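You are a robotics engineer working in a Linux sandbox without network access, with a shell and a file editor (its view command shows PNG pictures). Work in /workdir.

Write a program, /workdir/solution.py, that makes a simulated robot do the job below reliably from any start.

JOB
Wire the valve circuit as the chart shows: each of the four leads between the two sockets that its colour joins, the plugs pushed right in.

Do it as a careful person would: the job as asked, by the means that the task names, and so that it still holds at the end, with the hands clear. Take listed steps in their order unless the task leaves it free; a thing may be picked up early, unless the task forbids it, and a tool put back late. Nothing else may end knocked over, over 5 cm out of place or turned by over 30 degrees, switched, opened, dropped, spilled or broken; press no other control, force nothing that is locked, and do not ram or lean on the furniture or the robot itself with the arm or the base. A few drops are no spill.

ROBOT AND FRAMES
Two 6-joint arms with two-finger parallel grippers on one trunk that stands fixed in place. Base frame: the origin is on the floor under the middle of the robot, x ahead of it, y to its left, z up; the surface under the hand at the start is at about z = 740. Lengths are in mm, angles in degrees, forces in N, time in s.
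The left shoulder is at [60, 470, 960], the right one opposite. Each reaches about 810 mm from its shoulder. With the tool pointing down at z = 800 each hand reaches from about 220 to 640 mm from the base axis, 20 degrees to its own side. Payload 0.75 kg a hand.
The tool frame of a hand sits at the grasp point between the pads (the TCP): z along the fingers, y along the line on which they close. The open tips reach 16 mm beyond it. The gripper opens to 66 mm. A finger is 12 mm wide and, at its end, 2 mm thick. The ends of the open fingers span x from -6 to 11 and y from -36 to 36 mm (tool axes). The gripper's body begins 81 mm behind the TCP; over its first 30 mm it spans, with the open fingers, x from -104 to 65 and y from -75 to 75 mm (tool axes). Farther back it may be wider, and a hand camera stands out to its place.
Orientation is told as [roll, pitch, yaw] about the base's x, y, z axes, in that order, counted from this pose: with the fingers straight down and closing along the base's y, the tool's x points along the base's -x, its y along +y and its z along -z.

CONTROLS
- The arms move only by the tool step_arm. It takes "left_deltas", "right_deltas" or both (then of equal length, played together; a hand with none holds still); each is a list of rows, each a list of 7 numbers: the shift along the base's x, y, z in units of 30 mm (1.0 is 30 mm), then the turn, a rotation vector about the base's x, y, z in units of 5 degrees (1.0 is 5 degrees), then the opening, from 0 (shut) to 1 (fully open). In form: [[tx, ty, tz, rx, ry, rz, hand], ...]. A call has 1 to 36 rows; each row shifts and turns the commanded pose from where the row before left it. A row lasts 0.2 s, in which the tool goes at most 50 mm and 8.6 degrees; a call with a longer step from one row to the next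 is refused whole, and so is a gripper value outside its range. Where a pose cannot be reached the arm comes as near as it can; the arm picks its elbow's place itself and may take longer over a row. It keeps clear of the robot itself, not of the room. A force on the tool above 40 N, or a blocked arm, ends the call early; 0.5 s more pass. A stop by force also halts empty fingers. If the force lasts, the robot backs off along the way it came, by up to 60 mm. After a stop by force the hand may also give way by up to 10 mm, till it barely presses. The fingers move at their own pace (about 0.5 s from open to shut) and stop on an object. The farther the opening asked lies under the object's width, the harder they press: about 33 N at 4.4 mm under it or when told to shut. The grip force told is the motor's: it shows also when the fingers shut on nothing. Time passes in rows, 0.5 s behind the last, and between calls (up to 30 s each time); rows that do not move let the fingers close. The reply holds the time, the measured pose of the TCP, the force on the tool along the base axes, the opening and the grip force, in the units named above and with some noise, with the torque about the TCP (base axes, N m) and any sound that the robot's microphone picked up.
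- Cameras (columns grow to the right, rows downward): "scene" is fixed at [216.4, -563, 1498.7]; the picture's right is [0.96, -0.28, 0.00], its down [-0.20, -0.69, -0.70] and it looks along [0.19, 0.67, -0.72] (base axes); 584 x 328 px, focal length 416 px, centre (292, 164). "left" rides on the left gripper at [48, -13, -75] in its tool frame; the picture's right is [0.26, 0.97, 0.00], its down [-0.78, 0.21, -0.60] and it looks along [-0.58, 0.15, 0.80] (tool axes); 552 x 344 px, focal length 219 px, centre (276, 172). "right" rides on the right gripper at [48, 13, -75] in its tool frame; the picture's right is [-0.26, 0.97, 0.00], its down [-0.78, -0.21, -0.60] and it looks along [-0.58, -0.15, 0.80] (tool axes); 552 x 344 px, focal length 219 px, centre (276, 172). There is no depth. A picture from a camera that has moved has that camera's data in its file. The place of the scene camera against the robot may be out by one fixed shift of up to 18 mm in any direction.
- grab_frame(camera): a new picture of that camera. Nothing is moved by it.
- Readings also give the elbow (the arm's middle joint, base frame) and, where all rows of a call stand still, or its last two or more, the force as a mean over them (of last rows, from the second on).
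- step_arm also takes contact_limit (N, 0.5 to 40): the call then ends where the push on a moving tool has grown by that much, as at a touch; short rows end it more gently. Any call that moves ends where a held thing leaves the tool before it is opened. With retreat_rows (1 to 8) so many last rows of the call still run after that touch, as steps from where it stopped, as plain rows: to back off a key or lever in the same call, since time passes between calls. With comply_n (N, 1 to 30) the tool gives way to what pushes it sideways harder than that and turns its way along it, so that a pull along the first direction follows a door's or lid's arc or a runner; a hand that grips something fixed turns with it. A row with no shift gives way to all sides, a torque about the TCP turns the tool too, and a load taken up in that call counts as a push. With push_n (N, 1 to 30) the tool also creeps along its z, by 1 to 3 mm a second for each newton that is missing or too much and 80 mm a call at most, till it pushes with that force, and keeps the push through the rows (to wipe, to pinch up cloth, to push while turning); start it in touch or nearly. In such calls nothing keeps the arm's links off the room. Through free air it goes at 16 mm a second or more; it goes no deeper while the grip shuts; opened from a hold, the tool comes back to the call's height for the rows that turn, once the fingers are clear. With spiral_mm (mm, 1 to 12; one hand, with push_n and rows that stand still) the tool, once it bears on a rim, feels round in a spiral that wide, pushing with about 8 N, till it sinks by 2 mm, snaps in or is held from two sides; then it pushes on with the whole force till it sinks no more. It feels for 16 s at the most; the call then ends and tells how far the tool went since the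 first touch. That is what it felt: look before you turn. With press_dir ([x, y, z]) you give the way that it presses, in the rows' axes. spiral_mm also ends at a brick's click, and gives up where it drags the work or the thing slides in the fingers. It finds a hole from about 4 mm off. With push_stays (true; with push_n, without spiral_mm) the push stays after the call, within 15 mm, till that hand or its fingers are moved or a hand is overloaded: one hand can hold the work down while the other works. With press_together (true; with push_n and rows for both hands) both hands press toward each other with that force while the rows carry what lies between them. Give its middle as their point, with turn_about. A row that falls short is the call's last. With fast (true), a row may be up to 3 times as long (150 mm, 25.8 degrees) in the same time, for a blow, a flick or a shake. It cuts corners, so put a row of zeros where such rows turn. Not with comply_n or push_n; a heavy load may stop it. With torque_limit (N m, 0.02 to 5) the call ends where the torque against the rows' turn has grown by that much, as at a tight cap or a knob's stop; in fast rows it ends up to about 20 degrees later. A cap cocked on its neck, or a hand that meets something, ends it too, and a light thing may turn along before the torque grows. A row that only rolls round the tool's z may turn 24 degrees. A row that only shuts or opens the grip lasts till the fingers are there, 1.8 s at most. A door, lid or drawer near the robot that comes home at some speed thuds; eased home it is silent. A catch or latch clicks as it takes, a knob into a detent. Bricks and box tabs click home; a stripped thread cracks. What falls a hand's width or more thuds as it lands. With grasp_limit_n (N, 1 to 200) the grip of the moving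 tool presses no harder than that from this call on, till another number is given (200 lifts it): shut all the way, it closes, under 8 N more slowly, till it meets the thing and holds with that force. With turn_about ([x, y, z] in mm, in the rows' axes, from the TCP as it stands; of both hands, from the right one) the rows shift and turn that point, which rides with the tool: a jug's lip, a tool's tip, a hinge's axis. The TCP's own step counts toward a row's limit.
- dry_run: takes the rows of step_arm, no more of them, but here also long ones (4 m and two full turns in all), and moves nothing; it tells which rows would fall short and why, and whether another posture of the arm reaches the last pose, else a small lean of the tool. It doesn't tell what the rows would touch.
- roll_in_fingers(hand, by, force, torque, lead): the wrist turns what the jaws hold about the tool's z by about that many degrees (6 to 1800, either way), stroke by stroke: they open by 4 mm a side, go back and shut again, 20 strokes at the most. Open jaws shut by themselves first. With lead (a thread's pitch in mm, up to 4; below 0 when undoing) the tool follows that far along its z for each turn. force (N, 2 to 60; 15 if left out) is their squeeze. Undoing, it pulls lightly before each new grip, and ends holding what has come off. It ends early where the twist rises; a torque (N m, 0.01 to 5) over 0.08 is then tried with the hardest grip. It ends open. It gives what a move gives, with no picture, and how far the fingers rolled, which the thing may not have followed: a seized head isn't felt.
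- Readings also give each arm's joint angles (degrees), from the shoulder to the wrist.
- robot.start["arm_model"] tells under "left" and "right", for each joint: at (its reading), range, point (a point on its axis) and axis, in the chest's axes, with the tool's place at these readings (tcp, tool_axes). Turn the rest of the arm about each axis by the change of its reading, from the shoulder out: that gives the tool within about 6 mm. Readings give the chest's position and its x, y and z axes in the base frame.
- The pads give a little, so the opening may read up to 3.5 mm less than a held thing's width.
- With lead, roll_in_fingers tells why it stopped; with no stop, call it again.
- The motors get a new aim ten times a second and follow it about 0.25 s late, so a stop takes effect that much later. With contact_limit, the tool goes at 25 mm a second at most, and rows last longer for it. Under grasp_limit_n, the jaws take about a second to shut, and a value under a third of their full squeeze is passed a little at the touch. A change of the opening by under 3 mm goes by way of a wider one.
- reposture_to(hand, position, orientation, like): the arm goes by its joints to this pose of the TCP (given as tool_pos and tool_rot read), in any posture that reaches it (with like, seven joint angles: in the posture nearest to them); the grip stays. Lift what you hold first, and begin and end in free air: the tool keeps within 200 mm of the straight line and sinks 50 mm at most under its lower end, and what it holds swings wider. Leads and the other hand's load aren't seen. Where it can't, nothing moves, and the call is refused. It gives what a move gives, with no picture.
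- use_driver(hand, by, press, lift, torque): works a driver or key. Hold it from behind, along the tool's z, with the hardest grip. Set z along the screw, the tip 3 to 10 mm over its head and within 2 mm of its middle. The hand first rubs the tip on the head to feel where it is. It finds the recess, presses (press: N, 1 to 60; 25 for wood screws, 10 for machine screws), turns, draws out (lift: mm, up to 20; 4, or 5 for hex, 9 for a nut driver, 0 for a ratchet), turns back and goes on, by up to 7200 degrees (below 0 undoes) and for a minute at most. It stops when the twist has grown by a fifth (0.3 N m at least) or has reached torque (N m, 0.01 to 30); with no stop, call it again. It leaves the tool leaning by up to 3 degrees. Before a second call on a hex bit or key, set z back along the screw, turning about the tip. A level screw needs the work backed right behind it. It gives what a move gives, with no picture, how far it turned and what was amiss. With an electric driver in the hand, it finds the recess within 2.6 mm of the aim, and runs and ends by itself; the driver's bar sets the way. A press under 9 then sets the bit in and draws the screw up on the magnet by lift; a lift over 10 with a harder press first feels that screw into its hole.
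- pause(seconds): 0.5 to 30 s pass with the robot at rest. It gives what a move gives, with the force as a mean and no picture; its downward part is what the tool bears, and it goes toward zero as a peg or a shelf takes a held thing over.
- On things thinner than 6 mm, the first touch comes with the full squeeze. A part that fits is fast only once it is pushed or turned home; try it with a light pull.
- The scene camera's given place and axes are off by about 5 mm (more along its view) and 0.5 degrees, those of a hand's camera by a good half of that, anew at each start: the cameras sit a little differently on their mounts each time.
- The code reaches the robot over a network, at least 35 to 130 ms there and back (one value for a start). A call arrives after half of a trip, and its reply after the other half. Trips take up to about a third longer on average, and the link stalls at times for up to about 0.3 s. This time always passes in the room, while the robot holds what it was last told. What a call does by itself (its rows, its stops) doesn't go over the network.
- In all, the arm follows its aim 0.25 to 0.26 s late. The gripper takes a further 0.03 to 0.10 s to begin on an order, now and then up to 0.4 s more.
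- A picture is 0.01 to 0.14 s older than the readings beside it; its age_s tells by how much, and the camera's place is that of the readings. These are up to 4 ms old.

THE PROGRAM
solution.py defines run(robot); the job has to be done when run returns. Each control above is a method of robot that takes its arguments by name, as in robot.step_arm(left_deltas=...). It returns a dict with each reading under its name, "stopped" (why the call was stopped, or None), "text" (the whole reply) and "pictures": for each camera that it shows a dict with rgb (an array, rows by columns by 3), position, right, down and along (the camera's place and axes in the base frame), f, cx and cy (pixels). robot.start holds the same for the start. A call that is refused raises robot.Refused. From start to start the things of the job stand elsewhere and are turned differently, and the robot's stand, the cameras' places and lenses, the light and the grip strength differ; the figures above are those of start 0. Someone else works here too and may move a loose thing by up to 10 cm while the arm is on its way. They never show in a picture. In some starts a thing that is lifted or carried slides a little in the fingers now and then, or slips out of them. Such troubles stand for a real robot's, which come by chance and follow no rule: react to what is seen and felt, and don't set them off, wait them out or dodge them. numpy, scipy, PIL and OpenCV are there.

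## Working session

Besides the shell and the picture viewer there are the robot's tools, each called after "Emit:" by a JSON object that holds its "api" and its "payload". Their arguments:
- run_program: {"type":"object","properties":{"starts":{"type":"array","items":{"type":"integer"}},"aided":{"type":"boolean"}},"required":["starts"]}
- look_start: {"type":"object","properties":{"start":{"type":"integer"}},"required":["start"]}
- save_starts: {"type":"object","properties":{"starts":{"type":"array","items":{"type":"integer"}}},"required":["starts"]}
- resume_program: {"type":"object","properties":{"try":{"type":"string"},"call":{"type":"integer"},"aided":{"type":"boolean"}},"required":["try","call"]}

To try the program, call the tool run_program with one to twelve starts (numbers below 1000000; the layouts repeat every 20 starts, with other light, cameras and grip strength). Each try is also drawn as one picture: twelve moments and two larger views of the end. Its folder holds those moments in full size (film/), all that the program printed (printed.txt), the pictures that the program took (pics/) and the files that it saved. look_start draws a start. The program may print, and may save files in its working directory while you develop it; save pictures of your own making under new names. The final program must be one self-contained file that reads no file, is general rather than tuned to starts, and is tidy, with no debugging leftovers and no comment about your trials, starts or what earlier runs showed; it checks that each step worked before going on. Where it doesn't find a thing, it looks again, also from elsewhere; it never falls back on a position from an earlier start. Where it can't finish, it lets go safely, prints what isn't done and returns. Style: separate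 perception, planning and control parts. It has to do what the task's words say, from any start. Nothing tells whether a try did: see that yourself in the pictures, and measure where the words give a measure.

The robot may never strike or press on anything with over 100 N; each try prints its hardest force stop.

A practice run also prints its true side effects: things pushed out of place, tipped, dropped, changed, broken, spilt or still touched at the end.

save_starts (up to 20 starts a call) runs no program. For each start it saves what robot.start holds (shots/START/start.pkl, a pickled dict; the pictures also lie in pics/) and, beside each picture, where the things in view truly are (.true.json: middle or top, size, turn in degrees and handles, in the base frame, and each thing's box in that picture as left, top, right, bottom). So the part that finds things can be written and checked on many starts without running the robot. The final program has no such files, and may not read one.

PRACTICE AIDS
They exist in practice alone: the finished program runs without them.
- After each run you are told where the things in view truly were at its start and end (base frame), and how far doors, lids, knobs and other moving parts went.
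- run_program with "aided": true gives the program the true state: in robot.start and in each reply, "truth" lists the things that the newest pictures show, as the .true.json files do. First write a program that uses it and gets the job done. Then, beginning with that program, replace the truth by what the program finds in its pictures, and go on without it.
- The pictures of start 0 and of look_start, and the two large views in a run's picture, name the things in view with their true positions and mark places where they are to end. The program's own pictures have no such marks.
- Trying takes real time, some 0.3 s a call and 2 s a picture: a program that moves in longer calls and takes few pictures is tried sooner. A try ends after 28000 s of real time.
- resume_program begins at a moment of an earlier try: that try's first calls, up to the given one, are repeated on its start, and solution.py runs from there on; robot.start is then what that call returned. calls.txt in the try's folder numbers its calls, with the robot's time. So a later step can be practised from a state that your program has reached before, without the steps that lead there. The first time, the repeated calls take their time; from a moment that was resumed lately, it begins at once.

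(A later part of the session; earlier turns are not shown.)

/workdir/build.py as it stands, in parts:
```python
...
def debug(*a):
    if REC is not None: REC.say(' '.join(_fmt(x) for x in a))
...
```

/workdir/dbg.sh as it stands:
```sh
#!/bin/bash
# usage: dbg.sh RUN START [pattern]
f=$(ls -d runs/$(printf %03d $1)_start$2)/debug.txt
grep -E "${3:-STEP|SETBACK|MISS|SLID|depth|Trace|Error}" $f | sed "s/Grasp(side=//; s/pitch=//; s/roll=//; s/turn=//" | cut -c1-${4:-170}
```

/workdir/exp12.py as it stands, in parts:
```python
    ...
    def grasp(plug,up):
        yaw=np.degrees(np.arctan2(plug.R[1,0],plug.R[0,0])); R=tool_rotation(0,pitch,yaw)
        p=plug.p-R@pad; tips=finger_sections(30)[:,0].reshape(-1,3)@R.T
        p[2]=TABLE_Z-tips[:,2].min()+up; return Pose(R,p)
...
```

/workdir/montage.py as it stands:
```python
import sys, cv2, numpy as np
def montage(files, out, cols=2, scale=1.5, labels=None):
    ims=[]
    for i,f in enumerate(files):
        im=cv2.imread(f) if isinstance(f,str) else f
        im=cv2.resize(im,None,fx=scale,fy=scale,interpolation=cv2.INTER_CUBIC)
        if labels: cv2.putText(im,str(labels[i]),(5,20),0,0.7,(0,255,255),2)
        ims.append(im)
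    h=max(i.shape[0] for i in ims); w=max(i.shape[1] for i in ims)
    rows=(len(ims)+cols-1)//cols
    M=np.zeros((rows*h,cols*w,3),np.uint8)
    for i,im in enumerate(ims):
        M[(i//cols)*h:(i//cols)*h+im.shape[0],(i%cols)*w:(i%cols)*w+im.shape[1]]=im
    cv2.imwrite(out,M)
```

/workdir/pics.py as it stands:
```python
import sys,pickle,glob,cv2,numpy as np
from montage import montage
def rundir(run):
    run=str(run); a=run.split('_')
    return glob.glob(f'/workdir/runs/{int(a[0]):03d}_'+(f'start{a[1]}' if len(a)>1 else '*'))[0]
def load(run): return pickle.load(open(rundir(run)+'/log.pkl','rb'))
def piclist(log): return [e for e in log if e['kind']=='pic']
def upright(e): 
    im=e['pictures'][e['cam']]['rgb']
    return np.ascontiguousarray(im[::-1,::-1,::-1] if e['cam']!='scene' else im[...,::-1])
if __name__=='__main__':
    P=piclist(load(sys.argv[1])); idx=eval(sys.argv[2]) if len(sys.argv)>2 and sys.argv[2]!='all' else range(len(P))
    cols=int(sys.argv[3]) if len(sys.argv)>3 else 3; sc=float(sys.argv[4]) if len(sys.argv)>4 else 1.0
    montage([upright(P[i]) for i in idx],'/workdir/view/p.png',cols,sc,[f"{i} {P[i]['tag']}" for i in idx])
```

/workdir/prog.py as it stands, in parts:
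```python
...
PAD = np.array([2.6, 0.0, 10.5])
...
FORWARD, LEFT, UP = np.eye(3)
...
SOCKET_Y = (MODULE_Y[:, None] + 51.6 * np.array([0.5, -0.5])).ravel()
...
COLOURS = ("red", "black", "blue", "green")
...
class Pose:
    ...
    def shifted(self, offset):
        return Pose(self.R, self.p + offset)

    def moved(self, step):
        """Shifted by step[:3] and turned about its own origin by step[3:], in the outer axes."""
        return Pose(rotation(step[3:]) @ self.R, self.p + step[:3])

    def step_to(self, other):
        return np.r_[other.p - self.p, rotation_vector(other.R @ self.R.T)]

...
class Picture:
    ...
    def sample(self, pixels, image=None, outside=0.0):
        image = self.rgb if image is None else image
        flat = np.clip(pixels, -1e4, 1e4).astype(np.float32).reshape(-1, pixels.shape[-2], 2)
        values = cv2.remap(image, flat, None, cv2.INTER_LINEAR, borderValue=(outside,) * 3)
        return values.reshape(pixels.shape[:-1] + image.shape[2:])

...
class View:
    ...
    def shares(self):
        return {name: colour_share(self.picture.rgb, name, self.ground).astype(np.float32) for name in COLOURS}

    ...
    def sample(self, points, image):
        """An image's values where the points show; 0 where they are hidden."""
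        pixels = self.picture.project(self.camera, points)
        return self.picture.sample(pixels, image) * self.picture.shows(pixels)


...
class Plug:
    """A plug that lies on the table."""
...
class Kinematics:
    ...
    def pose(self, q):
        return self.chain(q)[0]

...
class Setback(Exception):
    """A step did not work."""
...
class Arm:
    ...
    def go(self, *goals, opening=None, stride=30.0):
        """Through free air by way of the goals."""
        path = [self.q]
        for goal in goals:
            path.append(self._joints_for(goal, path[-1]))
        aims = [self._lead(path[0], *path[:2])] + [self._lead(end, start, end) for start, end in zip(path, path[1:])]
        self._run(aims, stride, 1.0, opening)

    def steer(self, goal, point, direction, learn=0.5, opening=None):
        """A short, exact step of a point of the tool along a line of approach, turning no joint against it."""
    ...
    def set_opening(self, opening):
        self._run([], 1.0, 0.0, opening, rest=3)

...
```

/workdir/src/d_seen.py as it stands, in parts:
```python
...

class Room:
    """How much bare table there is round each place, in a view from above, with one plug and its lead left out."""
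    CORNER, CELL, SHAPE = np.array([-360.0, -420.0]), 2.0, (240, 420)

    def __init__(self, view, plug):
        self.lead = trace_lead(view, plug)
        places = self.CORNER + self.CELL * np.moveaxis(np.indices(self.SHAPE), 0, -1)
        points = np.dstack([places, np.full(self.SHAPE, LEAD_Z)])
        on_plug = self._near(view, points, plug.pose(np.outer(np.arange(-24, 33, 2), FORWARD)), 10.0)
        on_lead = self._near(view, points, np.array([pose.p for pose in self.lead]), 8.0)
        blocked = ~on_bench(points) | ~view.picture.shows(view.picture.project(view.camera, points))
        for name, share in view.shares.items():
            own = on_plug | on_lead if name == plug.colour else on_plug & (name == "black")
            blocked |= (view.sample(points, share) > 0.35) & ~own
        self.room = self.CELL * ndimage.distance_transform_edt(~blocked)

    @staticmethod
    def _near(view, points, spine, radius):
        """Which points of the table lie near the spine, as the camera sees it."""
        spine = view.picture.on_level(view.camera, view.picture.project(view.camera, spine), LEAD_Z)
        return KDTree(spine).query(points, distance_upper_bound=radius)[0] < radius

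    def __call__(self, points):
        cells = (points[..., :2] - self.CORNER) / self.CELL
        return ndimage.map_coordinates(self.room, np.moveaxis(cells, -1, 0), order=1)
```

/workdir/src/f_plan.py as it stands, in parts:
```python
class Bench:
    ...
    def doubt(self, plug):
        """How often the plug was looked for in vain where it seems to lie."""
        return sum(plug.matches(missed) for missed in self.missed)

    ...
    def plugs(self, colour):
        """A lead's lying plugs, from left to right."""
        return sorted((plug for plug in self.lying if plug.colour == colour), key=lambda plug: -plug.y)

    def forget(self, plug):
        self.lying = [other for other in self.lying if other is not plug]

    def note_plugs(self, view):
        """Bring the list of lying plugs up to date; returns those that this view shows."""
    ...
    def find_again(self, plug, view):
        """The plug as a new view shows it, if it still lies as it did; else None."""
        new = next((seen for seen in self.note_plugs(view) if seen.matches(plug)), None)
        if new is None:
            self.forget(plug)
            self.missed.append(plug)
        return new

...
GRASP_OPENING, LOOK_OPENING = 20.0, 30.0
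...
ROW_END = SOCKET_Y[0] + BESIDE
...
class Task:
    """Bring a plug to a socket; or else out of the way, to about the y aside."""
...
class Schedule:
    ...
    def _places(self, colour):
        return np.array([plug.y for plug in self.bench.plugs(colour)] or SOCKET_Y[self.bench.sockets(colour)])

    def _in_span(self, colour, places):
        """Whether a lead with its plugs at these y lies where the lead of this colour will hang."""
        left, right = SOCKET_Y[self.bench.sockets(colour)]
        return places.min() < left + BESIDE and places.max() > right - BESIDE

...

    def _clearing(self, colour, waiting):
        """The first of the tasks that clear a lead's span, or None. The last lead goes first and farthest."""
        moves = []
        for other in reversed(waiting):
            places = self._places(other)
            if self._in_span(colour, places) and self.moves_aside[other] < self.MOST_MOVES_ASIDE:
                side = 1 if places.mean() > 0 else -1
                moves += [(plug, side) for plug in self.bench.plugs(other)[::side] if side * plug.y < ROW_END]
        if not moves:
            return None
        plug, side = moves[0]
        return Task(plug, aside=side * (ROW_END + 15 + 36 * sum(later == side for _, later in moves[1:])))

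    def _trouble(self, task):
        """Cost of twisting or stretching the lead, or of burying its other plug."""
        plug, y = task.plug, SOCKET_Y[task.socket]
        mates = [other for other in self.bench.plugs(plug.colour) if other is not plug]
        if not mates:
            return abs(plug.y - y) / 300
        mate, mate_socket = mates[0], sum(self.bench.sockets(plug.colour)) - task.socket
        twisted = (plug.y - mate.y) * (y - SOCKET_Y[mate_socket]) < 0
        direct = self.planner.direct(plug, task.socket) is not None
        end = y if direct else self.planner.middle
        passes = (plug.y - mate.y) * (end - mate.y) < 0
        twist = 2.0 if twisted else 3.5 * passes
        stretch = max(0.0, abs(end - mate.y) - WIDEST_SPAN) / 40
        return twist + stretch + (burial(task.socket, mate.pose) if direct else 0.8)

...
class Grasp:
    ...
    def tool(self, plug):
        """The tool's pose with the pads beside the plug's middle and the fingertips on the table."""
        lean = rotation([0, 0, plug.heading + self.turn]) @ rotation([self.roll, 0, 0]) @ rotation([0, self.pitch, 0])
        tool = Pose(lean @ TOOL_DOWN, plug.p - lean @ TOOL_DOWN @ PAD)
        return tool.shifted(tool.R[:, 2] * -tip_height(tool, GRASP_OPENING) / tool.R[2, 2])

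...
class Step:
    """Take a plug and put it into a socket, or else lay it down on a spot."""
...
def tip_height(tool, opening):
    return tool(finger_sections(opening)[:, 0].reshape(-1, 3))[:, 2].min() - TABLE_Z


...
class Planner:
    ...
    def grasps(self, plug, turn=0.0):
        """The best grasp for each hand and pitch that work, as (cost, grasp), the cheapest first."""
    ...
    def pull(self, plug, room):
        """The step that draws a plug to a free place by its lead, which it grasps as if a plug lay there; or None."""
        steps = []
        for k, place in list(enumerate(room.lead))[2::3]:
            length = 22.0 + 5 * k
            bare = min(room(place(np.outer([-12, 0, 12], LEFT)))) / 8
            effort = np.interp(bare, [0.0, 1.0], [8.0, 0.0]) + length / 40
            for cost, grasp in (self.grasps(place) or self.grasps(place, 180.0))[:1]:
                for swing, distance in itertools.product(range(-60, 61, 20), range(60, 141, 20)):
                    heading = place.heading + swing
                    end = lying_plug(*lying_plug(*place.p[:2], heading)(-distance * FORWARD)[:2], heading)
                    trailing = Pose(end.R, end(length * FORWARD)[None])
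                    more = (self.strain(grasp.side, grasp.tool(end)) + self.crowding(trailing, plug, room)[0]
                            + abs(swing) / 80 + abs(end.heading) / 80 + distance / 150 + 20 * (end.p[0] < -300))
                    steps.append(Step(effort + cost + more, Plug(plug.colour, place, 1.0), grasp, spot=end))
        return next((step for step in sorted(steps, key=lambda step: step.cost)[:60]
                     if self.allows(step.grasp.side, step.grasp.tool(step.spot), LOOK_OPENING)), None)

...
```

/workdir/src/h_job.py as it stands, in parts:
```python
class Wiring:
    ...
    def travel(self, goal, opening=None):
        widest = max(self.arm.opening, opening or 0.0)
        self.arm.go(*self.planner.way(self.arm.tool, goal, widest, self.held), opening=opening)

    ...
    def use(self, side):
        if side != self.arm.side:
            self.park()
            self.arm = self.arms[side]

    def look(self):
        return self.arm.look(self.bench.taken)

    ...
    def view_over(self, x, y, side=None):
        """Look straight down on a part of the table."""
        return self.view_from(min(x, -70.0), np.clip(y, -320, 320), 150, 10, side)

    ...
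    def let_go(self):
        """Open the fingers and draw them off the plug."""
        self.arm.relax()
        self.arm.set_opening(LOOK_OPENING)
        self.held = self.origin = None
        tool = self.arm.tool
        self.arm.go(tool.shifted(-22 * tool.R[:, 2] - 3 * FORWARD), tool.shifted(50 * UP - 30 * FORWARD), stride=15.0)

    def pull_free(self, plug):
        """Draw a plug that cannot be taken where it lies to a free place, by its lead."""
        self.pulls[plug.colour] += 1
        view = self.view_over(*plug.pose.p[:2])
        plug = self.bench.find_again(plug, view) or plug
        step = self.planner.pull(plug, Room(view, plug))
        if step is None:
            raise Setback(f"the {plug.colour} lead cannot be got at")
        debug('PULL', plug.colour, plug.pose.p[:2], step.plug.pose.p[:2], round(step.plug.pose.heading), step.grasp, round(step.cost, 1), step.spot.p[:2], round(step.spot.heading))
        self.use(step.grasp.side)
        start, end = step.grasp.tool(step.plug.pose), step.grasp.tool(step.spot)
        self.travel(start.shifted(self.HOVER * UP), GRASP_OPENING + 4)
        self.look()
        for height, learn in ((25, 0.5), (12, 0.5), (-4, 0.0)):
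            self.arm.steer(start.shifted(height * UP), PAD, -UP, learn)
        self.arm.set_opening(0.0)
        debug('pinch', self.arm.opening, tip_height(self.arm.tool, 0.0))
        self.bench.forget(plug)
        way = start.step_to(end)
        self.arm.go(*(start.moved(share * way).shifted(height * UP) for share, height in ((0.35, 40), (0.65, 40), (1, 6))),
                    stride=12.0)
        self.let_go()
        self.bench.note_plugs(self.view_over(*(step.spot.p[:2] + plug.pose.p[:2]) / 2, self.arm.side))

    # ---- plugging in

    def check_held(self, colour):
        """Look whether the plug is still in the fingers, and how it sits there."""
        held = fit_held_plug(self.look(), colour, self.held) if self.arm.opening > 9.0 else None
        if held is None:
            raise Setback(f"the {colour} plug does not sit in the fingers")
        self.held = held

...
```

```bash
cd /workdir; for s in 16 5 8; do echo "== $s"; ./dbg.sh 19 $s "STEP|SETBACK|MISS|PULL|CROSS|pinch|ORDER|Trace" 130; done
```

```text
== 16
[14 p5 t23] ORDER (red green blue black)
[16 p6 t26] STEP blue [-93.9 149.2] 30 'left', -12.0, 0.0, 0.0) None 0.40 ([-90. 302.] 0)
[34 p11 t50] STEP blue [-71.6 108.5] 30 'left', -12.0, 0.0, 0.0) None 1.40 ([-160.  294.] 0)
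[42 p15 t62] STEP blue [-37.  109.6] 19 'left', -12.0, 0.0, 0.0) None 1.60 ([-150.  294.] 25)
[59 p19 t86] STEP red [-90.6   0.8] -50 'left', -20.0, 0.0, 0.0) 0 0.30 None
[61 p20 t90] STEP red [-116.3   24.5] -44 'left', -12.0, 0.0, 0.0) 0 0.00 None
[87 p26 t123] STEP red [-152.8    9.4] -74 'left', -12.0, 0.0, 0.0) 2 0.20 None
[114 p32 t159] STEP green [ -92.  -209.5] -20 'right', -12.0, 0.0, 0.0) 5 0.20 None
[151 p43 t210] STEP green [-106.8 -254.9] -39 'right', -12.0, 0.0, 0.0) 6 0.00 None
[181 p50 t253] STEP blue [-105.8  287.7] 34 'left', -12.0, 0.0, 0.0) 7 1.10 ([-170.  -10.] 0)
[197 p54 t277] STEP blue [-143.   303.1] 65 'left', -20.0, 0.0, 0.0) 3 0.80 None
[203 p57 t288] STEP blue [-187.9  221.4] 83 'left', -20.0, 0.0, 0.0) 3 0.70 None
[228 p63 t323] STEP blue [-163.1  -17.9] -26 'right', -12.0, 0.0, 0.0) 7 0.00 None
[231 p64 t331] STEP blue [-141.1  -30.8] -50 'right', -12.0, 0.0, 0.0) 7 0.40 None
[265 p72 t375] PULL black [  6.3 259.7] [-67.7 205.3] 41 'left', -12.0, 0.0, 0.0) 5.20 [-135.7   82.9] 61
[271 p73 t385] pinch 2.70 8.58
[272 p73 t388] SETBACK the left arm was stopped: stopped in row 15 (left hand): the arm was blocked; the commanded pose is now the
[282 p77 t401] PULL black [  6.  259.4] [-68.  204.9] 41 'left', -12.0, 0.0, 0.0) 6.20 [-135.7   82.4] 61
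[288 p78 t410] pinch 2.90 -0.24
[294 p79 t422] STEP black [-66.3 247.1] 47 'left', -20.0, 0.0, 0.0) 4 2.60 None
[321 p85 t458] STEP black [-20.3 299.1] 34 'left', -12.0, -10.0, 0.0) 1 0.80 None
[325 p87 t464] STEP black [-85.2 146.5] 66 'left', -12.0, 0.0, 0.0) 1 0.00 None
== 5
[16 p6 t26] ORDER (red green blue black)
[18 p7 t29] STEP black [-84.1 233.7] 32 'left', -12.0, 0.0, 0.0) None 2.00 ([-80. 318.] 0)
[37 p12 t57] STEP blue [-30.5 114.7] -28 'left', -20.0, 0.0, 0.0) None 1.20 ([-20. 302.] 0)
[55 p17 t84] STEP blue [-64.8  74.2] -58 'left', -12.0, 0.0, 0.0) None 0.50 ([-70. 262.] 0)
[72 p21 t110] STEP red [-100.4  -11.5] 18 'left', -12.0, -10.0, 0.0) 0 1.20 None
[97 p26 t144] MISS
[101 p27 t149] SETBACK the red plug does not sit in the fingers
[108 p28 t160] STEP red [-104.5  -17.3] -15 'left', -20.0, 0.0, 0.0) 0 0.60 None
[134 p34 t195] STEP red [-102.3  -40.5] -18 'left', -20.0, 0.0, 0.0) 2 1.30 None
[136 p35 t199] STEP red [-104.7  -38.6] -56 'left', -20.0, 0.0, 0.0) 2 0.60 None
[162 p41 t235] STEP green [-122.  -189.8] 15 'right', -12.0, 0.0, 0.0) 5 0.20 None
[189 p47 t274] STEP green [-108.8 -235.9] 15 'right', -12.0, 0.0, 0.0) 6 0.00 None
[191 p48 t276] STEP green [ -99.5 -243. ] -35 'right', -12.0, 0.0, 0.0) 6 0.00 None
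[219 p55 t317] STEP blue [-48.1 272.8] 38 'left', -12.0, 0.0, 0.0) 7 1.00 ([-160.  -10.] 0)
[235 p59 t342] STEP blue [-23.2 301. ] 30 'left', -20.0, 0.0, 0.0) 3 0.70 None
[237 p60 t346] STEP blue [-43.  286.3] 43 'left', -20.0, 0.0, 0.0) 3 0.70 None
[264 p66 t382] STEP blue [-149.1  -19.1] -36 'right', -12.0, 0.0, 0.0) 7 0.30 None
[292 p72 t422] STEP black [-84.4 308.3] 47 'left', -20.0, 0.0, 0.0) 4 2.50 None
[297 p74 t432] STEP black [-170.7  203. ] 86 'left', -20.0, 0.0, 0.0) 4 2.50 None
[326 p80 t475] STEP black [-143.3  204.7] 86 'left', -12.0, 0.0, 0.0) 1 0.00 None
== 8
[14 p5 t22] ORDER (red green blue black)
[16 p6 t26] STEP black [-129.5  185.9] 19 'left', -12.0, 0.0, 0.0) None 1.10 ([-90. 318.] 0)
[34 p11 t48] STEP black [-111.6  140.5] -31 'left', -12.0, 0.0, 0.0) None 1.20 ([-20. 310.] 0)
[53 p16 t75] STEP blue [-42.7  59.9] 20 'left', -20.0, -10.0, 0.0) None 3.40 ([-70. 262.] 0)
[72 p21 t104] STEP blue [-32.1  18.8] 2 'left', 12.0, 18.0, 180.0) None 10.00 ([-190.  278.] 60)
[92 p26 t141] STEP red [-107.4   43.7] -45 'left', -20.0, 0.0, 0.0) 0 0.30 None
[117 p32 t172] STEP red [-132.8  -12.8] -46 'left', -20.0, 0.0, 0.0) 2 1.20 None
[142 p38 t206] STEP green [-135.5 -142.1] -31 'right', -12.0, 0.0, 0.0) 5 0.00 None
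[187 p46 t268] STEP green [-158.3 -183.6] -31 'right', -12.0, 0.0, 0.0) 6 0.00 None
[189 p47 t271] STEP green [-153.1 -197.5] -52 'right', -12.0, 0.0, 0.0) 6 0.00 None
[216 p54 t307] STEP blue [-76.6 259.7] 29 'left', -20.0, 0.0, 0.0) 7 1.80 ([-170.  -10.] -25)
[232 p58 t328] STEP blue [-179.7  305.4] 103 'left', -20.0, 0.0, 0.0) 3 1.70 None
[234 p59 t334] STEP blue [-214.6  277. ] 76 'left', -20.0, 0.0, 0.0) 3 1.70 None
[252 p64 t357] MISS
[269 p66 t379] STEP blue [-176.   -15.5] -54 'right', -12.0, 0.0, 0.0) 7 0.00 None
[272 p67 t387] STEP blue [-151.1  -14.6] -87 'right', -12.0, 0.0, 0.0) 7 0.10 None
[319 p76 t451] STEP black [-18.9 313.2] 12 'left', -20.0, 0.0, 0.0) 4 2.00 ([-170.  -10.] -25)
[335 p80 t473] STEP black [-75.2 331.7] 3 'left', -12.0, 0.0, 0.0) 1 0.10 None
[337 p81 t477] STEP black [-80.8 315.3] 52 'left', -12.0, 0.0, 0.0) 1 0.10 None
[362 p87 t509] STEP black [-172.3  -12.2] -63 'right', -12.0, 0.0, 0.0) 4 0.20 None
```

```bash
cd /workdir && ./dbg.sh 19 16 "." 170 | awk -F'[][ ]' '($2>=36 && $2<=42) || ($2>=128 && $2<=151)|| ($2>=245 && $2<=294)' | grep -v -E "look|steer" ; python3 pics.py 19_16 "[12,13,14,37,38,39,71,72,73,74,77,78]" 4 0.8
```

```text
[36 p12 t53] seen ()
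[38 p13 t56] seen ((black [-20. 298.] 33 0.99) (black [  6. 258.] 34 0.89) (blue [-92. 300.] 44 0.88))
[40 p14 t59] seen ((red [-80. -68.] -32 0.44) (blue [-37. 110.] 19 0.78) (blue [-92. 302.] 45 0.73))
[42 p15 t62] seen ((red [-91.   1.] -50 0.57) (black [-22. 297.] 34 0.98) (black [  6. 258.] 34 0.88) (blue [-93. 300.] 44 0.82))
[42 p15 t62] STEP blue [-37.  109.6] 19 'left', -12.0, 0.0, 0.0) None 1.60 ([-150.  294.] 25)
[128 p37 t178] held [ 0.5  0.4 -0.4  0.   1.2  0. ] 0.43
[132 p37 t182] touch [ 0.9  0.8 -0.6]
[133 p37 t184] press 6 [5.2 0.1 0.1]
[134 p37 t186] press 10 [12.4 -0.   0.2]
[135 p37 t188] press 13 [16.5 -0.1 -0. ]
[136 p37 t189] press 16 [16.5 -0.1  0.1]
[140 p38 t194] seen ()
[140 p38 t194] depth 5 green 16.45
[142 p39 t197] seen ((green [-107. -255.] -39 0.95))
[144 p40 t200] seen ((green [-107. -255.] -40 0.90))
[146 p41 t202] seen ((green [-108. -255.] -40 0.94))
[148 p42 t205] seen ((green [-107. -255.] -39 0.81))
[151 p43 t210] seen ((black [-20. 299.] 34 0.98) (black [  6. 260.] 33 0.93) (blue [-103.  290.] 34 0.91) (blue [-144.  302.] 65 0.88))
[151 p43 t210] STEP green [-106.8 -254.9] -39 'right', -12.0, 0.0, 0.0) 6 0.00 None
[250 p69 t352] touch [ 1.7 -0.2 -0.3]
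[251 p69 t353] press 6 [4.9 0.2 0.2]
[252 p69 t355] press 10 [12.6  0.3  1.3]
[253 p69 t357] press 13 [14.4  0.4  1. ]
[254 p69 t358] press 16 [16.2  0.4  1.2]
[255 p69 t360] press 19 [17.2  0.4  1.6]
[256 p69 t361] press 22 [17.4  0.4  1.6]
[260 p70 t366] seen ()
[260 p70 t366] depth 7 blue 16.75
[263 p71 t373] seen ()
[265 p72 t375] seen ((black [-20. 299.] 34 0.97) (black [  6. 260.] 33 0.91))
[265 p72 t375] PULL black [  6.3 259.7] [-67.7 205.3] 41 'left', -12.0, 0.0, 0.0) 5.20 [-135.7   82.9] 61
[271 p73 t385] pinch 2.70 8.58
[272 p73 t388] SETBACK the left arm was stopped: stopped in row 15 (left hand): the arm was blocked; the commanded pose is now the measured one
[276 p74 t392] seen ((black [-20. 298.] 33 0.79))
[278 p75 t395] seen ((black [-21. 300.] 33 0.99) (black [  5. 260.] 34 0.90))
[280 p76 t398] seen ()
[282 p77 t401] seen ((black [-20. 299.] 34 0.98) (black [  6. 259.] 34 0.91))
[282 p77 t401] PULL black [  6.  259.4] [-68.  204.9] 41 'left', -12.0, 0.0, 0.0) 6.20 [-135.7   82.4] 61
[288 p78 t410] pinch 2.90 -0.24
[294 p79 t422] seen ((black [-66. 247.] 47 0.88) (black [-81. 164.] 60 0.78))
[294 p79 t422] STEP black [-66.3 247.1] 47 'left', -20.0, 0.0, 0.0) 4 2.60 None
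```

View /workdir/view/p.png

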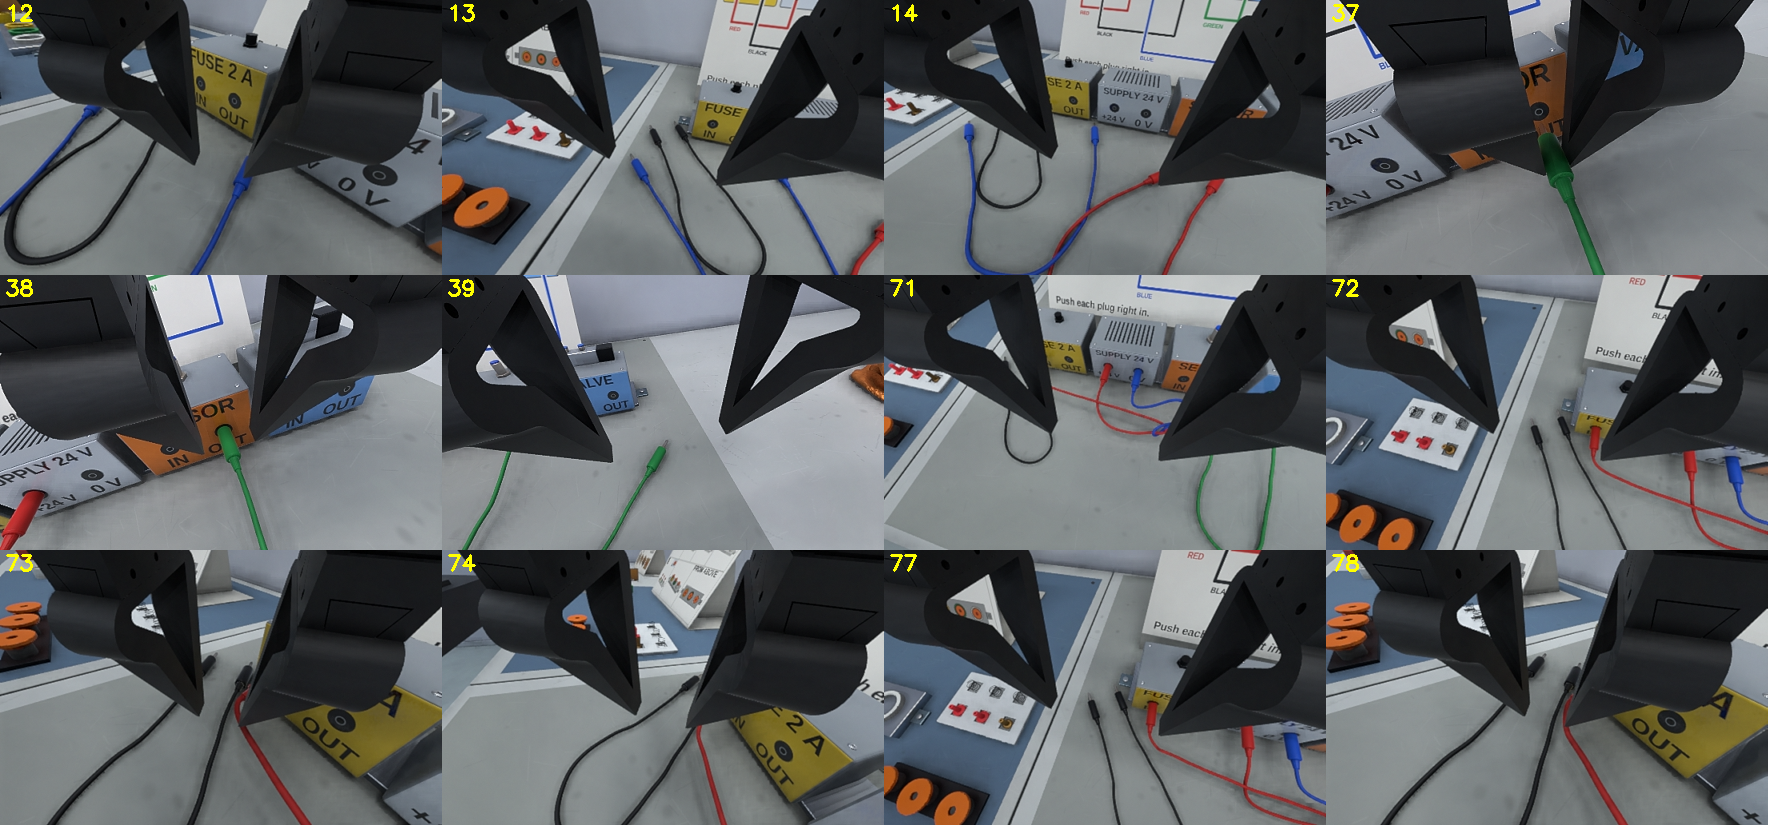

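```bash
cd /workdir && ./dbg.sh 19 5 "." 150 | awk -F'[][ ]' '($2>=74 && $2<=108)' ; ./dbg.sh 19 8 "." 150 | awk -F'[][ ]' '($2>=238 && $2<=265)' ; python3 pics.py 19_5 "[23,24,25,26,27,28]" 3 0.8
```

```text
[74 p22 t114] look left (116 False [-0.5  1.4  0.  -0.   0.   0.1] [-0.1  1.1 -0.2])
[74 p22 t114] seen ((red [-101.  -11.] 18 0.97) (red [-86. -56.] 18 0.94))
[76 p23 t116] look left (77 False [-0.2  0.6 -0.   0.1 -0.   0.1] [-0.1  0.7 -0.1])
[79 p24 t120] look left (44 False [ 0.   0.5  0.   0.  -0.   0.1] [-0.2  0.5 -0.1])
[79 p24 t120] tips 0.13 [ 0.2  0.9  0.2 -0.3 -0.3 -0.1]
[80 p24 t122] shut 11.90
[83 p25 t127] look left (29 False [-0.  -0.4 -0.2 -0.   0.  -0.1] [ 0.1 -0.5  0.2])
[83 p25 t127] held [-0.3 -0.4 -1.8 -0.  -0.3 -0.1] 0.59
[85 p26 t128] look left (31 False [-0.1 -0.3 -0.3  0.   0.1 -0.1] [ 0.2 -0.4  0.3])
[85 p26 t128] held [ 0.4 -0.2 -0.9  0.   1.5  0.2] 0.55
[86 p26 t130] steer -14 [-13.9  -1.5  -1. ]
[87 p26 t131] steer -8 [-8.4  0.6  0.2]
[88 p26 t132] steer -4 [-3.9 -1.2  0.4]
[89 p26 t133] steer -3 [-2.4 -0.3 -1.1]
[90 p26 t134] steer -2 [-1.8  0.3 -1.1]
[91 p26 t135] touch [ 1.3 -0.2  0.2]
[92 p26 t136] press 6 [ 5.5 -0.2  1.2]
[93 p26 t138] press 10 [11.  -0.2  2.1]
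[94 p26 t140] press 13 [11.8 -0.5  2. ]
[95 p26 t141] press 16 [12.2 -0.3  1.9]
[96 p26 t143] press 19 [14.6 -0.3  2.5]
[97 p26 t144] press 22 [22.4 -0.4  7.3]
[97 p26 t144] MISS
[101 p27 t149] look left (29 False [-0.  -0.2 -0.2  0.   0.  -0.1] [ 0.1 -0.2  0.2])
[101 p27 t149] held [ 1.6 -0.   1.2  0.   1.1  0.2] 0.14
[101 p27 t149] SETBACK the red plug does not sit in the fingers
[108 p28 t160] look left (108 False [-0.   0.3  0.1  0.   0.   0.2] [-0.1  0.4 -0.2])
[108 p28 t160] seen ((red [-102.  -41.] -18 0.97) (red [-105.  -17.] -15 0.81))
[108 p28 t160] STEP red [-104.5  -17.3] -15 'left', -20.0, 0.0, 0.0) 0 0.60 None
[238 p61 t339] look left None
[241 p62 t342] look left None
[241 p62 t342] tips -0.32 [-0.9  0.2 -0.3 -0.2 -0.1 -0. ]
[242 p62 t344] shut 11.90
[245 p63 t349] look left (76 False [ 0.  -0.1 -0.1  0.1  0.  -0. ] [ 0.  -0.   0.1])
[245 p63 t349] held [ 1.9 -0.3 -0.9 -0.1  0.  -0.8] 0.51
[247 p64 t350] look left (77 False [-0.3  0.1  0.1  0.1  0.   0. ] [ 0.2  0.1 -0.2])
[247 p64 t350] held [ 0.5 -0.3 -1.1  0.   1.1  0. ] 0.48
[248 p64 t352] steer -14 [-14.4  -1.6  -1.4]
[249 p64 t353] steer -8 [-10.9  -2.3  -1.5]
[250 p64 t354] steer -4 [-4.  -0.4 -0.2]
[251 p64 t355] touch [-1.4 -3.  -2.2]
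[252 p64 t357] press 6 [-1.  -3.8 -2.4]
[252 p64 t357] MISS
[256 p65 t361] look left (83 False [-0.3  0.   0.   0.1  0.   0. ] [ 0.2  0.1 -0.1])
[256 p65 t361] held [ 0.4 -0.2 -0.8  0.   0.8  0.1] 0.52
[257 p65 t362] steer -14 [-17.6  -1.1   0.6]
[258 p65 t363] steer -8 [-10.2  -1.1  -0.1]
[259 p65 t365] steer -4 [-4.1  0.9  0.2]
[260 p65 t366] steer -3 [-3.3 -0.2 -0.6]
[261 p65 t367] touch [-0.1 -0.6  0.6]
[262 p65 t369] press 6 [ 3.1 -0.6  0.8]
[263 p65 t371] press 10 [ 9.7 -0.5  1.1]
[264 p65 t372] press 13 [14.6 -0.6  1.4]
[265 p65 t374] press 16 [14.7 -0.6  1.5]
```

View /workdir/view/p.png

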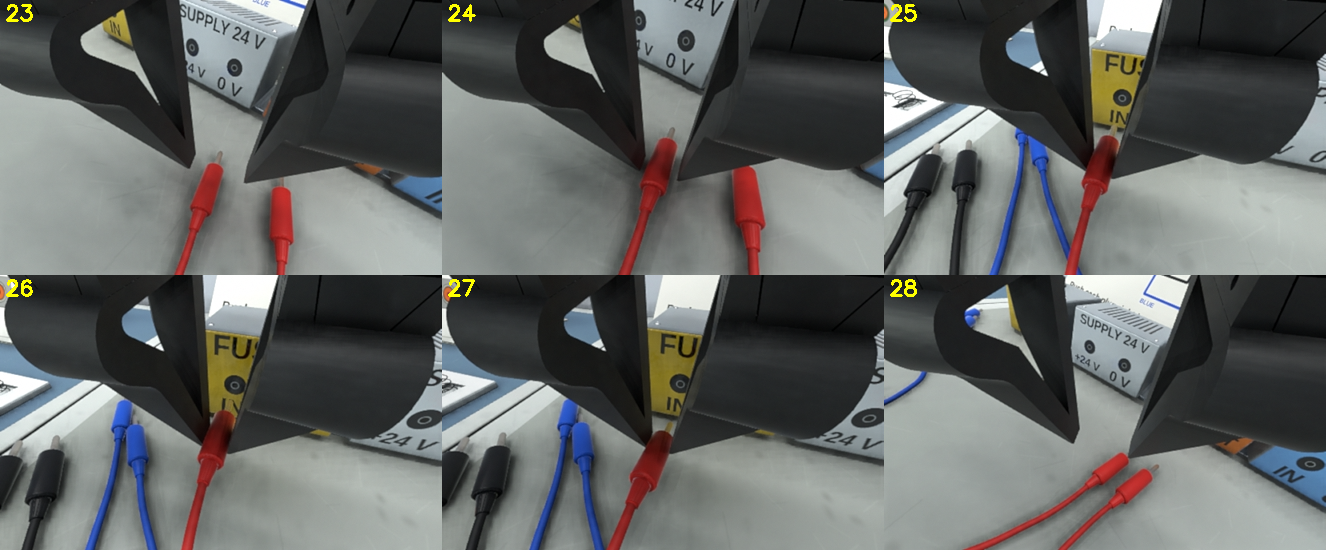

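```bash
cd /workdir && python3 - <<'EOF'
p='src/f_plan.py'; s=open(p).read()
old=s[s.index("    def _clearing(self, colour, waiting):"):s.index("    def _trouble(self, task):")]
new='''    def _clearing(self, colour, waiting):
        """The first task that clears a lead's span or frees a cornered plug, or None. The last lead goes farthest."""
        moves = []
        for other in reversed(waiting):
            places = self._places(other)
            side = 1 if places.mean() > 0 else -1
            if self.moves_aside[other] < self.MOST_MOVES_ASIDE:
                moves += [(plug, side) for plug in self.bench.plugs(other)[::side]
                          if (self._in_span(colour, places) and side * plug.y < ROW_END) or self._cornered(plug)]
        if not moves:
            return None
        plug, side = moves[0]
        return Task(plug, aside=side * (ROW_END + 15 + 36 * sum(later == side for _, later in moves[1:])))

    def _cornered(self, plug):
        """Whether a plug lies so close by an end of the row that it is hard to take even now."""
        return (abs(plug.y) > SOCKET_Y[0] and plug.pose.p[0] > -45 and not self.bench.doubt(plug)
                and not self.planner.grasps(plug.pose))

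'''
s=s.replace(old,new)
s=s.replace('''            effort = np.interp(bare, [0.0, 1.0], [8.0, 0.0]) + length / 40
''','''            pinched = Plug(plug.colour, place, 1.0)
            effort = np.interp(bare, [0.0, 1.0], [8.0, 0.0]) + length / 40 + 6 * self.bench.doubt(pinched)
''')
s=s.replace("Step(effort + cost + more, Plug(plug.colour, place, 1.0), grasp, spot=end)","Step(effort + cost + more, pinched, grasp, spot=end)")
open(p,'w').write(s)

p='src/d_seen.py'; s=open(p).read()
s=s.replace('''class Room:''','''def foreign_between_fingers(view, colour):
    """Whether a lead of another colour shows between the fingertips. A black one cannot be told from the fingers."""
    gap = view.tool(np.array(list(itertools.product(range(-2, 9, 2), range(-9, 10), (8, 14))), float))
    return any(np.sum(view.sample(gap, view.shares[name]) > 0.55) > 8 for name in set(COLOURS) - {colour, "black"})


class Room:''')
open(p,'w').write(s)

p='src/h_job.py'; s=open(p).read()
old=s[s.index("    def pull_free(self, plug):"):s.index("    # ---- plugging in")]
new='''    def pinch(self, place, grasp):
        """Close the fingers on a lying lead, and on nothing else."""
        self.use(grasp.side)
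        arm, goal = self.arm, grasp.tool(place.pose)
        self.travel(goal.shifted(self.HOVER * UP), GRASP_OPENING + 4)
        self.look()
        for height, learn in ((25, 0.5), (12, 0.5), (-4, 0.0)):
            arm.steer(goal.shifted(height * UP), PAD, -UP, learn)
        view = self.look()
        debug('pinch?', tip_height(view.tool, arm.opening), foreign_between_fingers(view, place.colour))
        if tip_height(view.tool, arm.opening) < 3.0 and not foreign_between_fingers(view, place.colour):
            arm.set_opening(0.0)
        debug('pinch', arm.opening)
        if not 0.8 < arm.opening < 9.0:
            self.bench.missed.append(place)
            raise Setback(f"the fingers do not get at the {place.colour} lead alone")

    def pull_free(self, plug):
        """Draw a plug that cannot be taken where it lies to a free place, by its lead."""
        self.pulls[plug.colour] += 1
        view = self.view_over(*plug.pose.p[:2])
        plug = self.bench.find_again(plug, view) or plug
        step = self.planner.pull(plug, Room(view, plug))
        if step is None:
            raise Setback(f"the {plug.colour} lead cannot be got at")
        debug('PULL', plug.colour, plug.pose.p[:2], step.plug.pose.p[:2], round(step.plug.pose.heading), step.grasp, round(step.cost, 1), step.spot.p[:2], round(step.spot.heading))
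        self.pinch(step.plug, step.grasp)
        self.bench.forget(plug)
        start = step.grasp.tool(step.plug.pose)
        way = start.step_to(step.grasp.tool(step.spot))
        arc = [start.moved(share * way).shifted(height * UP) for share, height in ((0.35, 40), (0.65, 40), (1.0, 6))]
        self.arm.go(*arc, stride=12.0)
        self.let_go()
        self.bench.note_plugs(self.view_over(*(step.spot.p[:2] + plug.pose.p[:2]) / 2, self.arm.side))

'''
s=s.replace(old,new)
open(p,'w').write(s)
EOF
python3 build.py dev && cat t_order.py && time python3 t_order.py 2>&1 | cut -c1-200 | tail -45
```

```text
from replay import *
import json,types
for i in range(20):
    T={}
    for f in glob.glob(f'shots/{i}/pics/*.true.json'):
        for t in json.load(open(f))['things']: T[(t['name'],tuple(t['centre']))]=t
    cap=[k[1] for k in T if k[0]=='end cap'][0]; off=cap[1]-427; X=525+cap[0]-330
    b=Bench(); b.votes.update(zip(range(8),'red black red blue black green green blue'.split()))
    b.lying=[Plug(k[0].split()[0],lying_plug(k[1][0]-X,k[1][1]-off,(T[k]['yaw']+180)%180-90),1) for k in T if k[0].endswith('plug')]
    job=Wiring(types.SimpleNamespace(start=pickle.load(open(f'shots/{i}/start.pkl','rb')))); job.calibration.state[:2]=[X+2,off]; job.planner.bench=b; s=Schedule(b,job.planner); out=[]
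    for _ in range(20):
        t=s.next_task()
        if t is None: break
        p=t.plug; b.forget(p); n=p.colour[0] if p.colour!='black' else 'k'
        if t.socket is None: b.lying.append(Plug(p.colour,lying_plug(-90.,t.aside,0),1)); out.append(f'{n}>{t.aside:.0f}')
        else:
            e=np.array([p.y,SOCKET_Y[t.socket]])+off
            if job.planner.direct(p,t.socket) is None: st=job.planner.shift(t,lambda q:np.full(q.shape[:-1],50.)); b.lying.append(Plug(p.colour,st.spot,1)); out.append(f'{n}{p.y:.0f}~{t.socket}({st.spot.p[0]:.0f},{st.spot.p[1]:.0f},{st.spot.heading:.0f})')
            else: b.taken.add(t.socket); out.append(f'{n}{p.y:.0f}:{t.socket}')
    print(i,off,[c[:3] for c in s.order],' '.join(out))
0 0.0 ['red', 'gre', 'blu', 'bla'] k>371 k>335 b>299 b>263 r-23:0 r-64~2(-140,-2,0) r-2:2 g-170:5 g-223:6 b263~7(-170,-10,0) b299:3 b-10:7 k335:1 k371:4
1 0.0 ['red', 'gre', 'blu', 'bla'] k>371 k>335 b>299 b>263 r-49:0 r-84:2 g-171:5 g-214:6 b263~7(-170,-10,0) b299:3 b-10:7 k335:1 k371:4
2 50.0 ['red', 'gre', 'blu', 'bla'] b>299 b>263 r-76:0 r-121~2(-140,-50,0) r-50:2 g-172:5 g-218:6 b263~7(-160,-18,0) b299:3 b-18:7 k283:4 k331:1
3 0.0 ['red', 'gre', 'blu', 'bla'] k>371 k>335 b>299 b>263 r-15:0 r-61~2(-140,-2,0) r-2:2 g-228:5 g-272:6 b263~7(-170,-10,0) b299:3 b-10:7 k335:1 k371:4
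4 0.0 ['red', 'gre', 'blu', 'bla'] b>299 b>263 r-45:0 r-85:2 g-188:5 g-230:6 b263~7(-170,-10,0) b299:3 b-10:7 k279:4 k321:1
5 0.0 ['red', 'gre', 'blu', 'bla'] k>335 b>299 b>263 r-10:0 r-56:2 g-190:5 g-236:6 b263~7(-170,-10,0) b299:3 b-10:7 k282:4 k335:1
6 0.0 ['red', 'gre', 'blu', 'bla'] k>335 b>299 b>263 r-47:0 r-95~2(-150,-10,0) r-10:2 g-218:5 g-264:6 b263~7(-170,-10,0) b299:3 b-10:7 k290:4 k335:1
7 0.0 ['red', 'gre', 'blu', 'bla'] k>371 k>335 b>299 b>263 r6:0 r-34:2 g-151:5 g-198:6 b263~7(-170,-10,0) b299:3 b-10:7 k335:1 k371:4
8 -50.0 ['red', 'gre', 'blu', 'bla'] k>371 k>335 b>299 b>263 r10:0 r-37:2 g-145:5 g-186:6 b263~7(-190,-10,-25) b299:3 b-10:7 k335~4(-170,-10,-25) k371:1 k-10:4
9 -100.0 ['red', 'gre', 'blu', 'bla'] k>335 b>299 b>263 r-20~0(-220,134,0) r134:0 r-65:2 g-187:5 g-235:6 b263~7(-150,134,25) b134:3 b299~7(-150,134,25) b134:7 k277~4(-220,126,0) k335:1 k126:4
10 0.0 ['red', 'gre', 'blu', 'bla'] b>299 b>263 r-62~0(-150,-10,0) r-10:0 r-108~2(-150,-10,0) r-10:2 g-151:5 g-192:6 b263~7(-170,-10,0) b299:3 b-10:7 k278:4 k316:1
11 0.0 ['red', 'gre', 'blu', 'bla'] k>335 b>299 b>263 r-8:0 r-52:2 g-140:5 g-181:6 b263~7(-170,-10,0) b299:3 b-10:7 k255:4 k335:1
12 0.0 ['red', 'gre', 'blu', 'bla'] k>371 k>335 b>299 b>263 r-34:0 r-73:2 g-186:5 g-233:6 b263~7(-170,-10,0) b299:3 b-10:7 k335:1 k371:4
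13 100.0 ['red', 'gre', 'blu', 'bla'] k>371 k>335 b>299 b>263 r-33:0 r-82:2 g-160:5 g-201:6 b263:3 b299~7(-190,-42,25) b-42:7 k335:1 k371:4
14 0.0 ['red', 'gre', 'blu', 'bla'] b>299 b>263 r-32:0 r-76:2 g-144:5 g-190:6 b263~7(-170,-10,0) b299:3 b-10:7 k278~4(-130,-18,-25) k325:1 k-18:4
15 -50.0 ['red', 'gre', 'blu', 'bla'] b>299 b>263 r6:0 r-40:2 g-241:5 g-286:6 b263~7(-190,-10,-25) b299:3 b-10:7 k270~4(-150,-10,-25) k309:1 k-10:4
16 0.0 ['red', 'gre', 'blu', 'bla'] k>335 b>299 b>263 r-21:0 r-69:2 g-210:5 g-256:6 b263~7(-170,-10,0) b299:3 b-10:7 k302:4 k335:1
17 -100.0 ['gre', 'blu', 'bla', 'red'] g-157:5 g-201:6 r>-299 r>-263 b77:7 b113:3 k158:4 k205:1 r-263:2 r-299:0
18 0.0 ['red', 'gre', 'blu', 'bla'] k>371 k>335 b>299 b>263 r-28:0 r-72~2(-150,-10,0) r-10:2 g-196:5 g-242:6 b263~7(-170,-10,0) b299:3 b-10:7 k335:1 k371:4
19 -100.0 ['red', 'gre', 'blu', 'bla'] b>299 b>263 r-50~0(-220,134,0) r134:0 r-97:2 g-183:5 g-228:6 b263~7(-150,134,25) b134:3 b299~7(-150,134,25) b134:7 k251~4(-220,126,0) k126:4 k294:1
real	0m19.807s
user	0m19.388s
sys	0m0.231s
```

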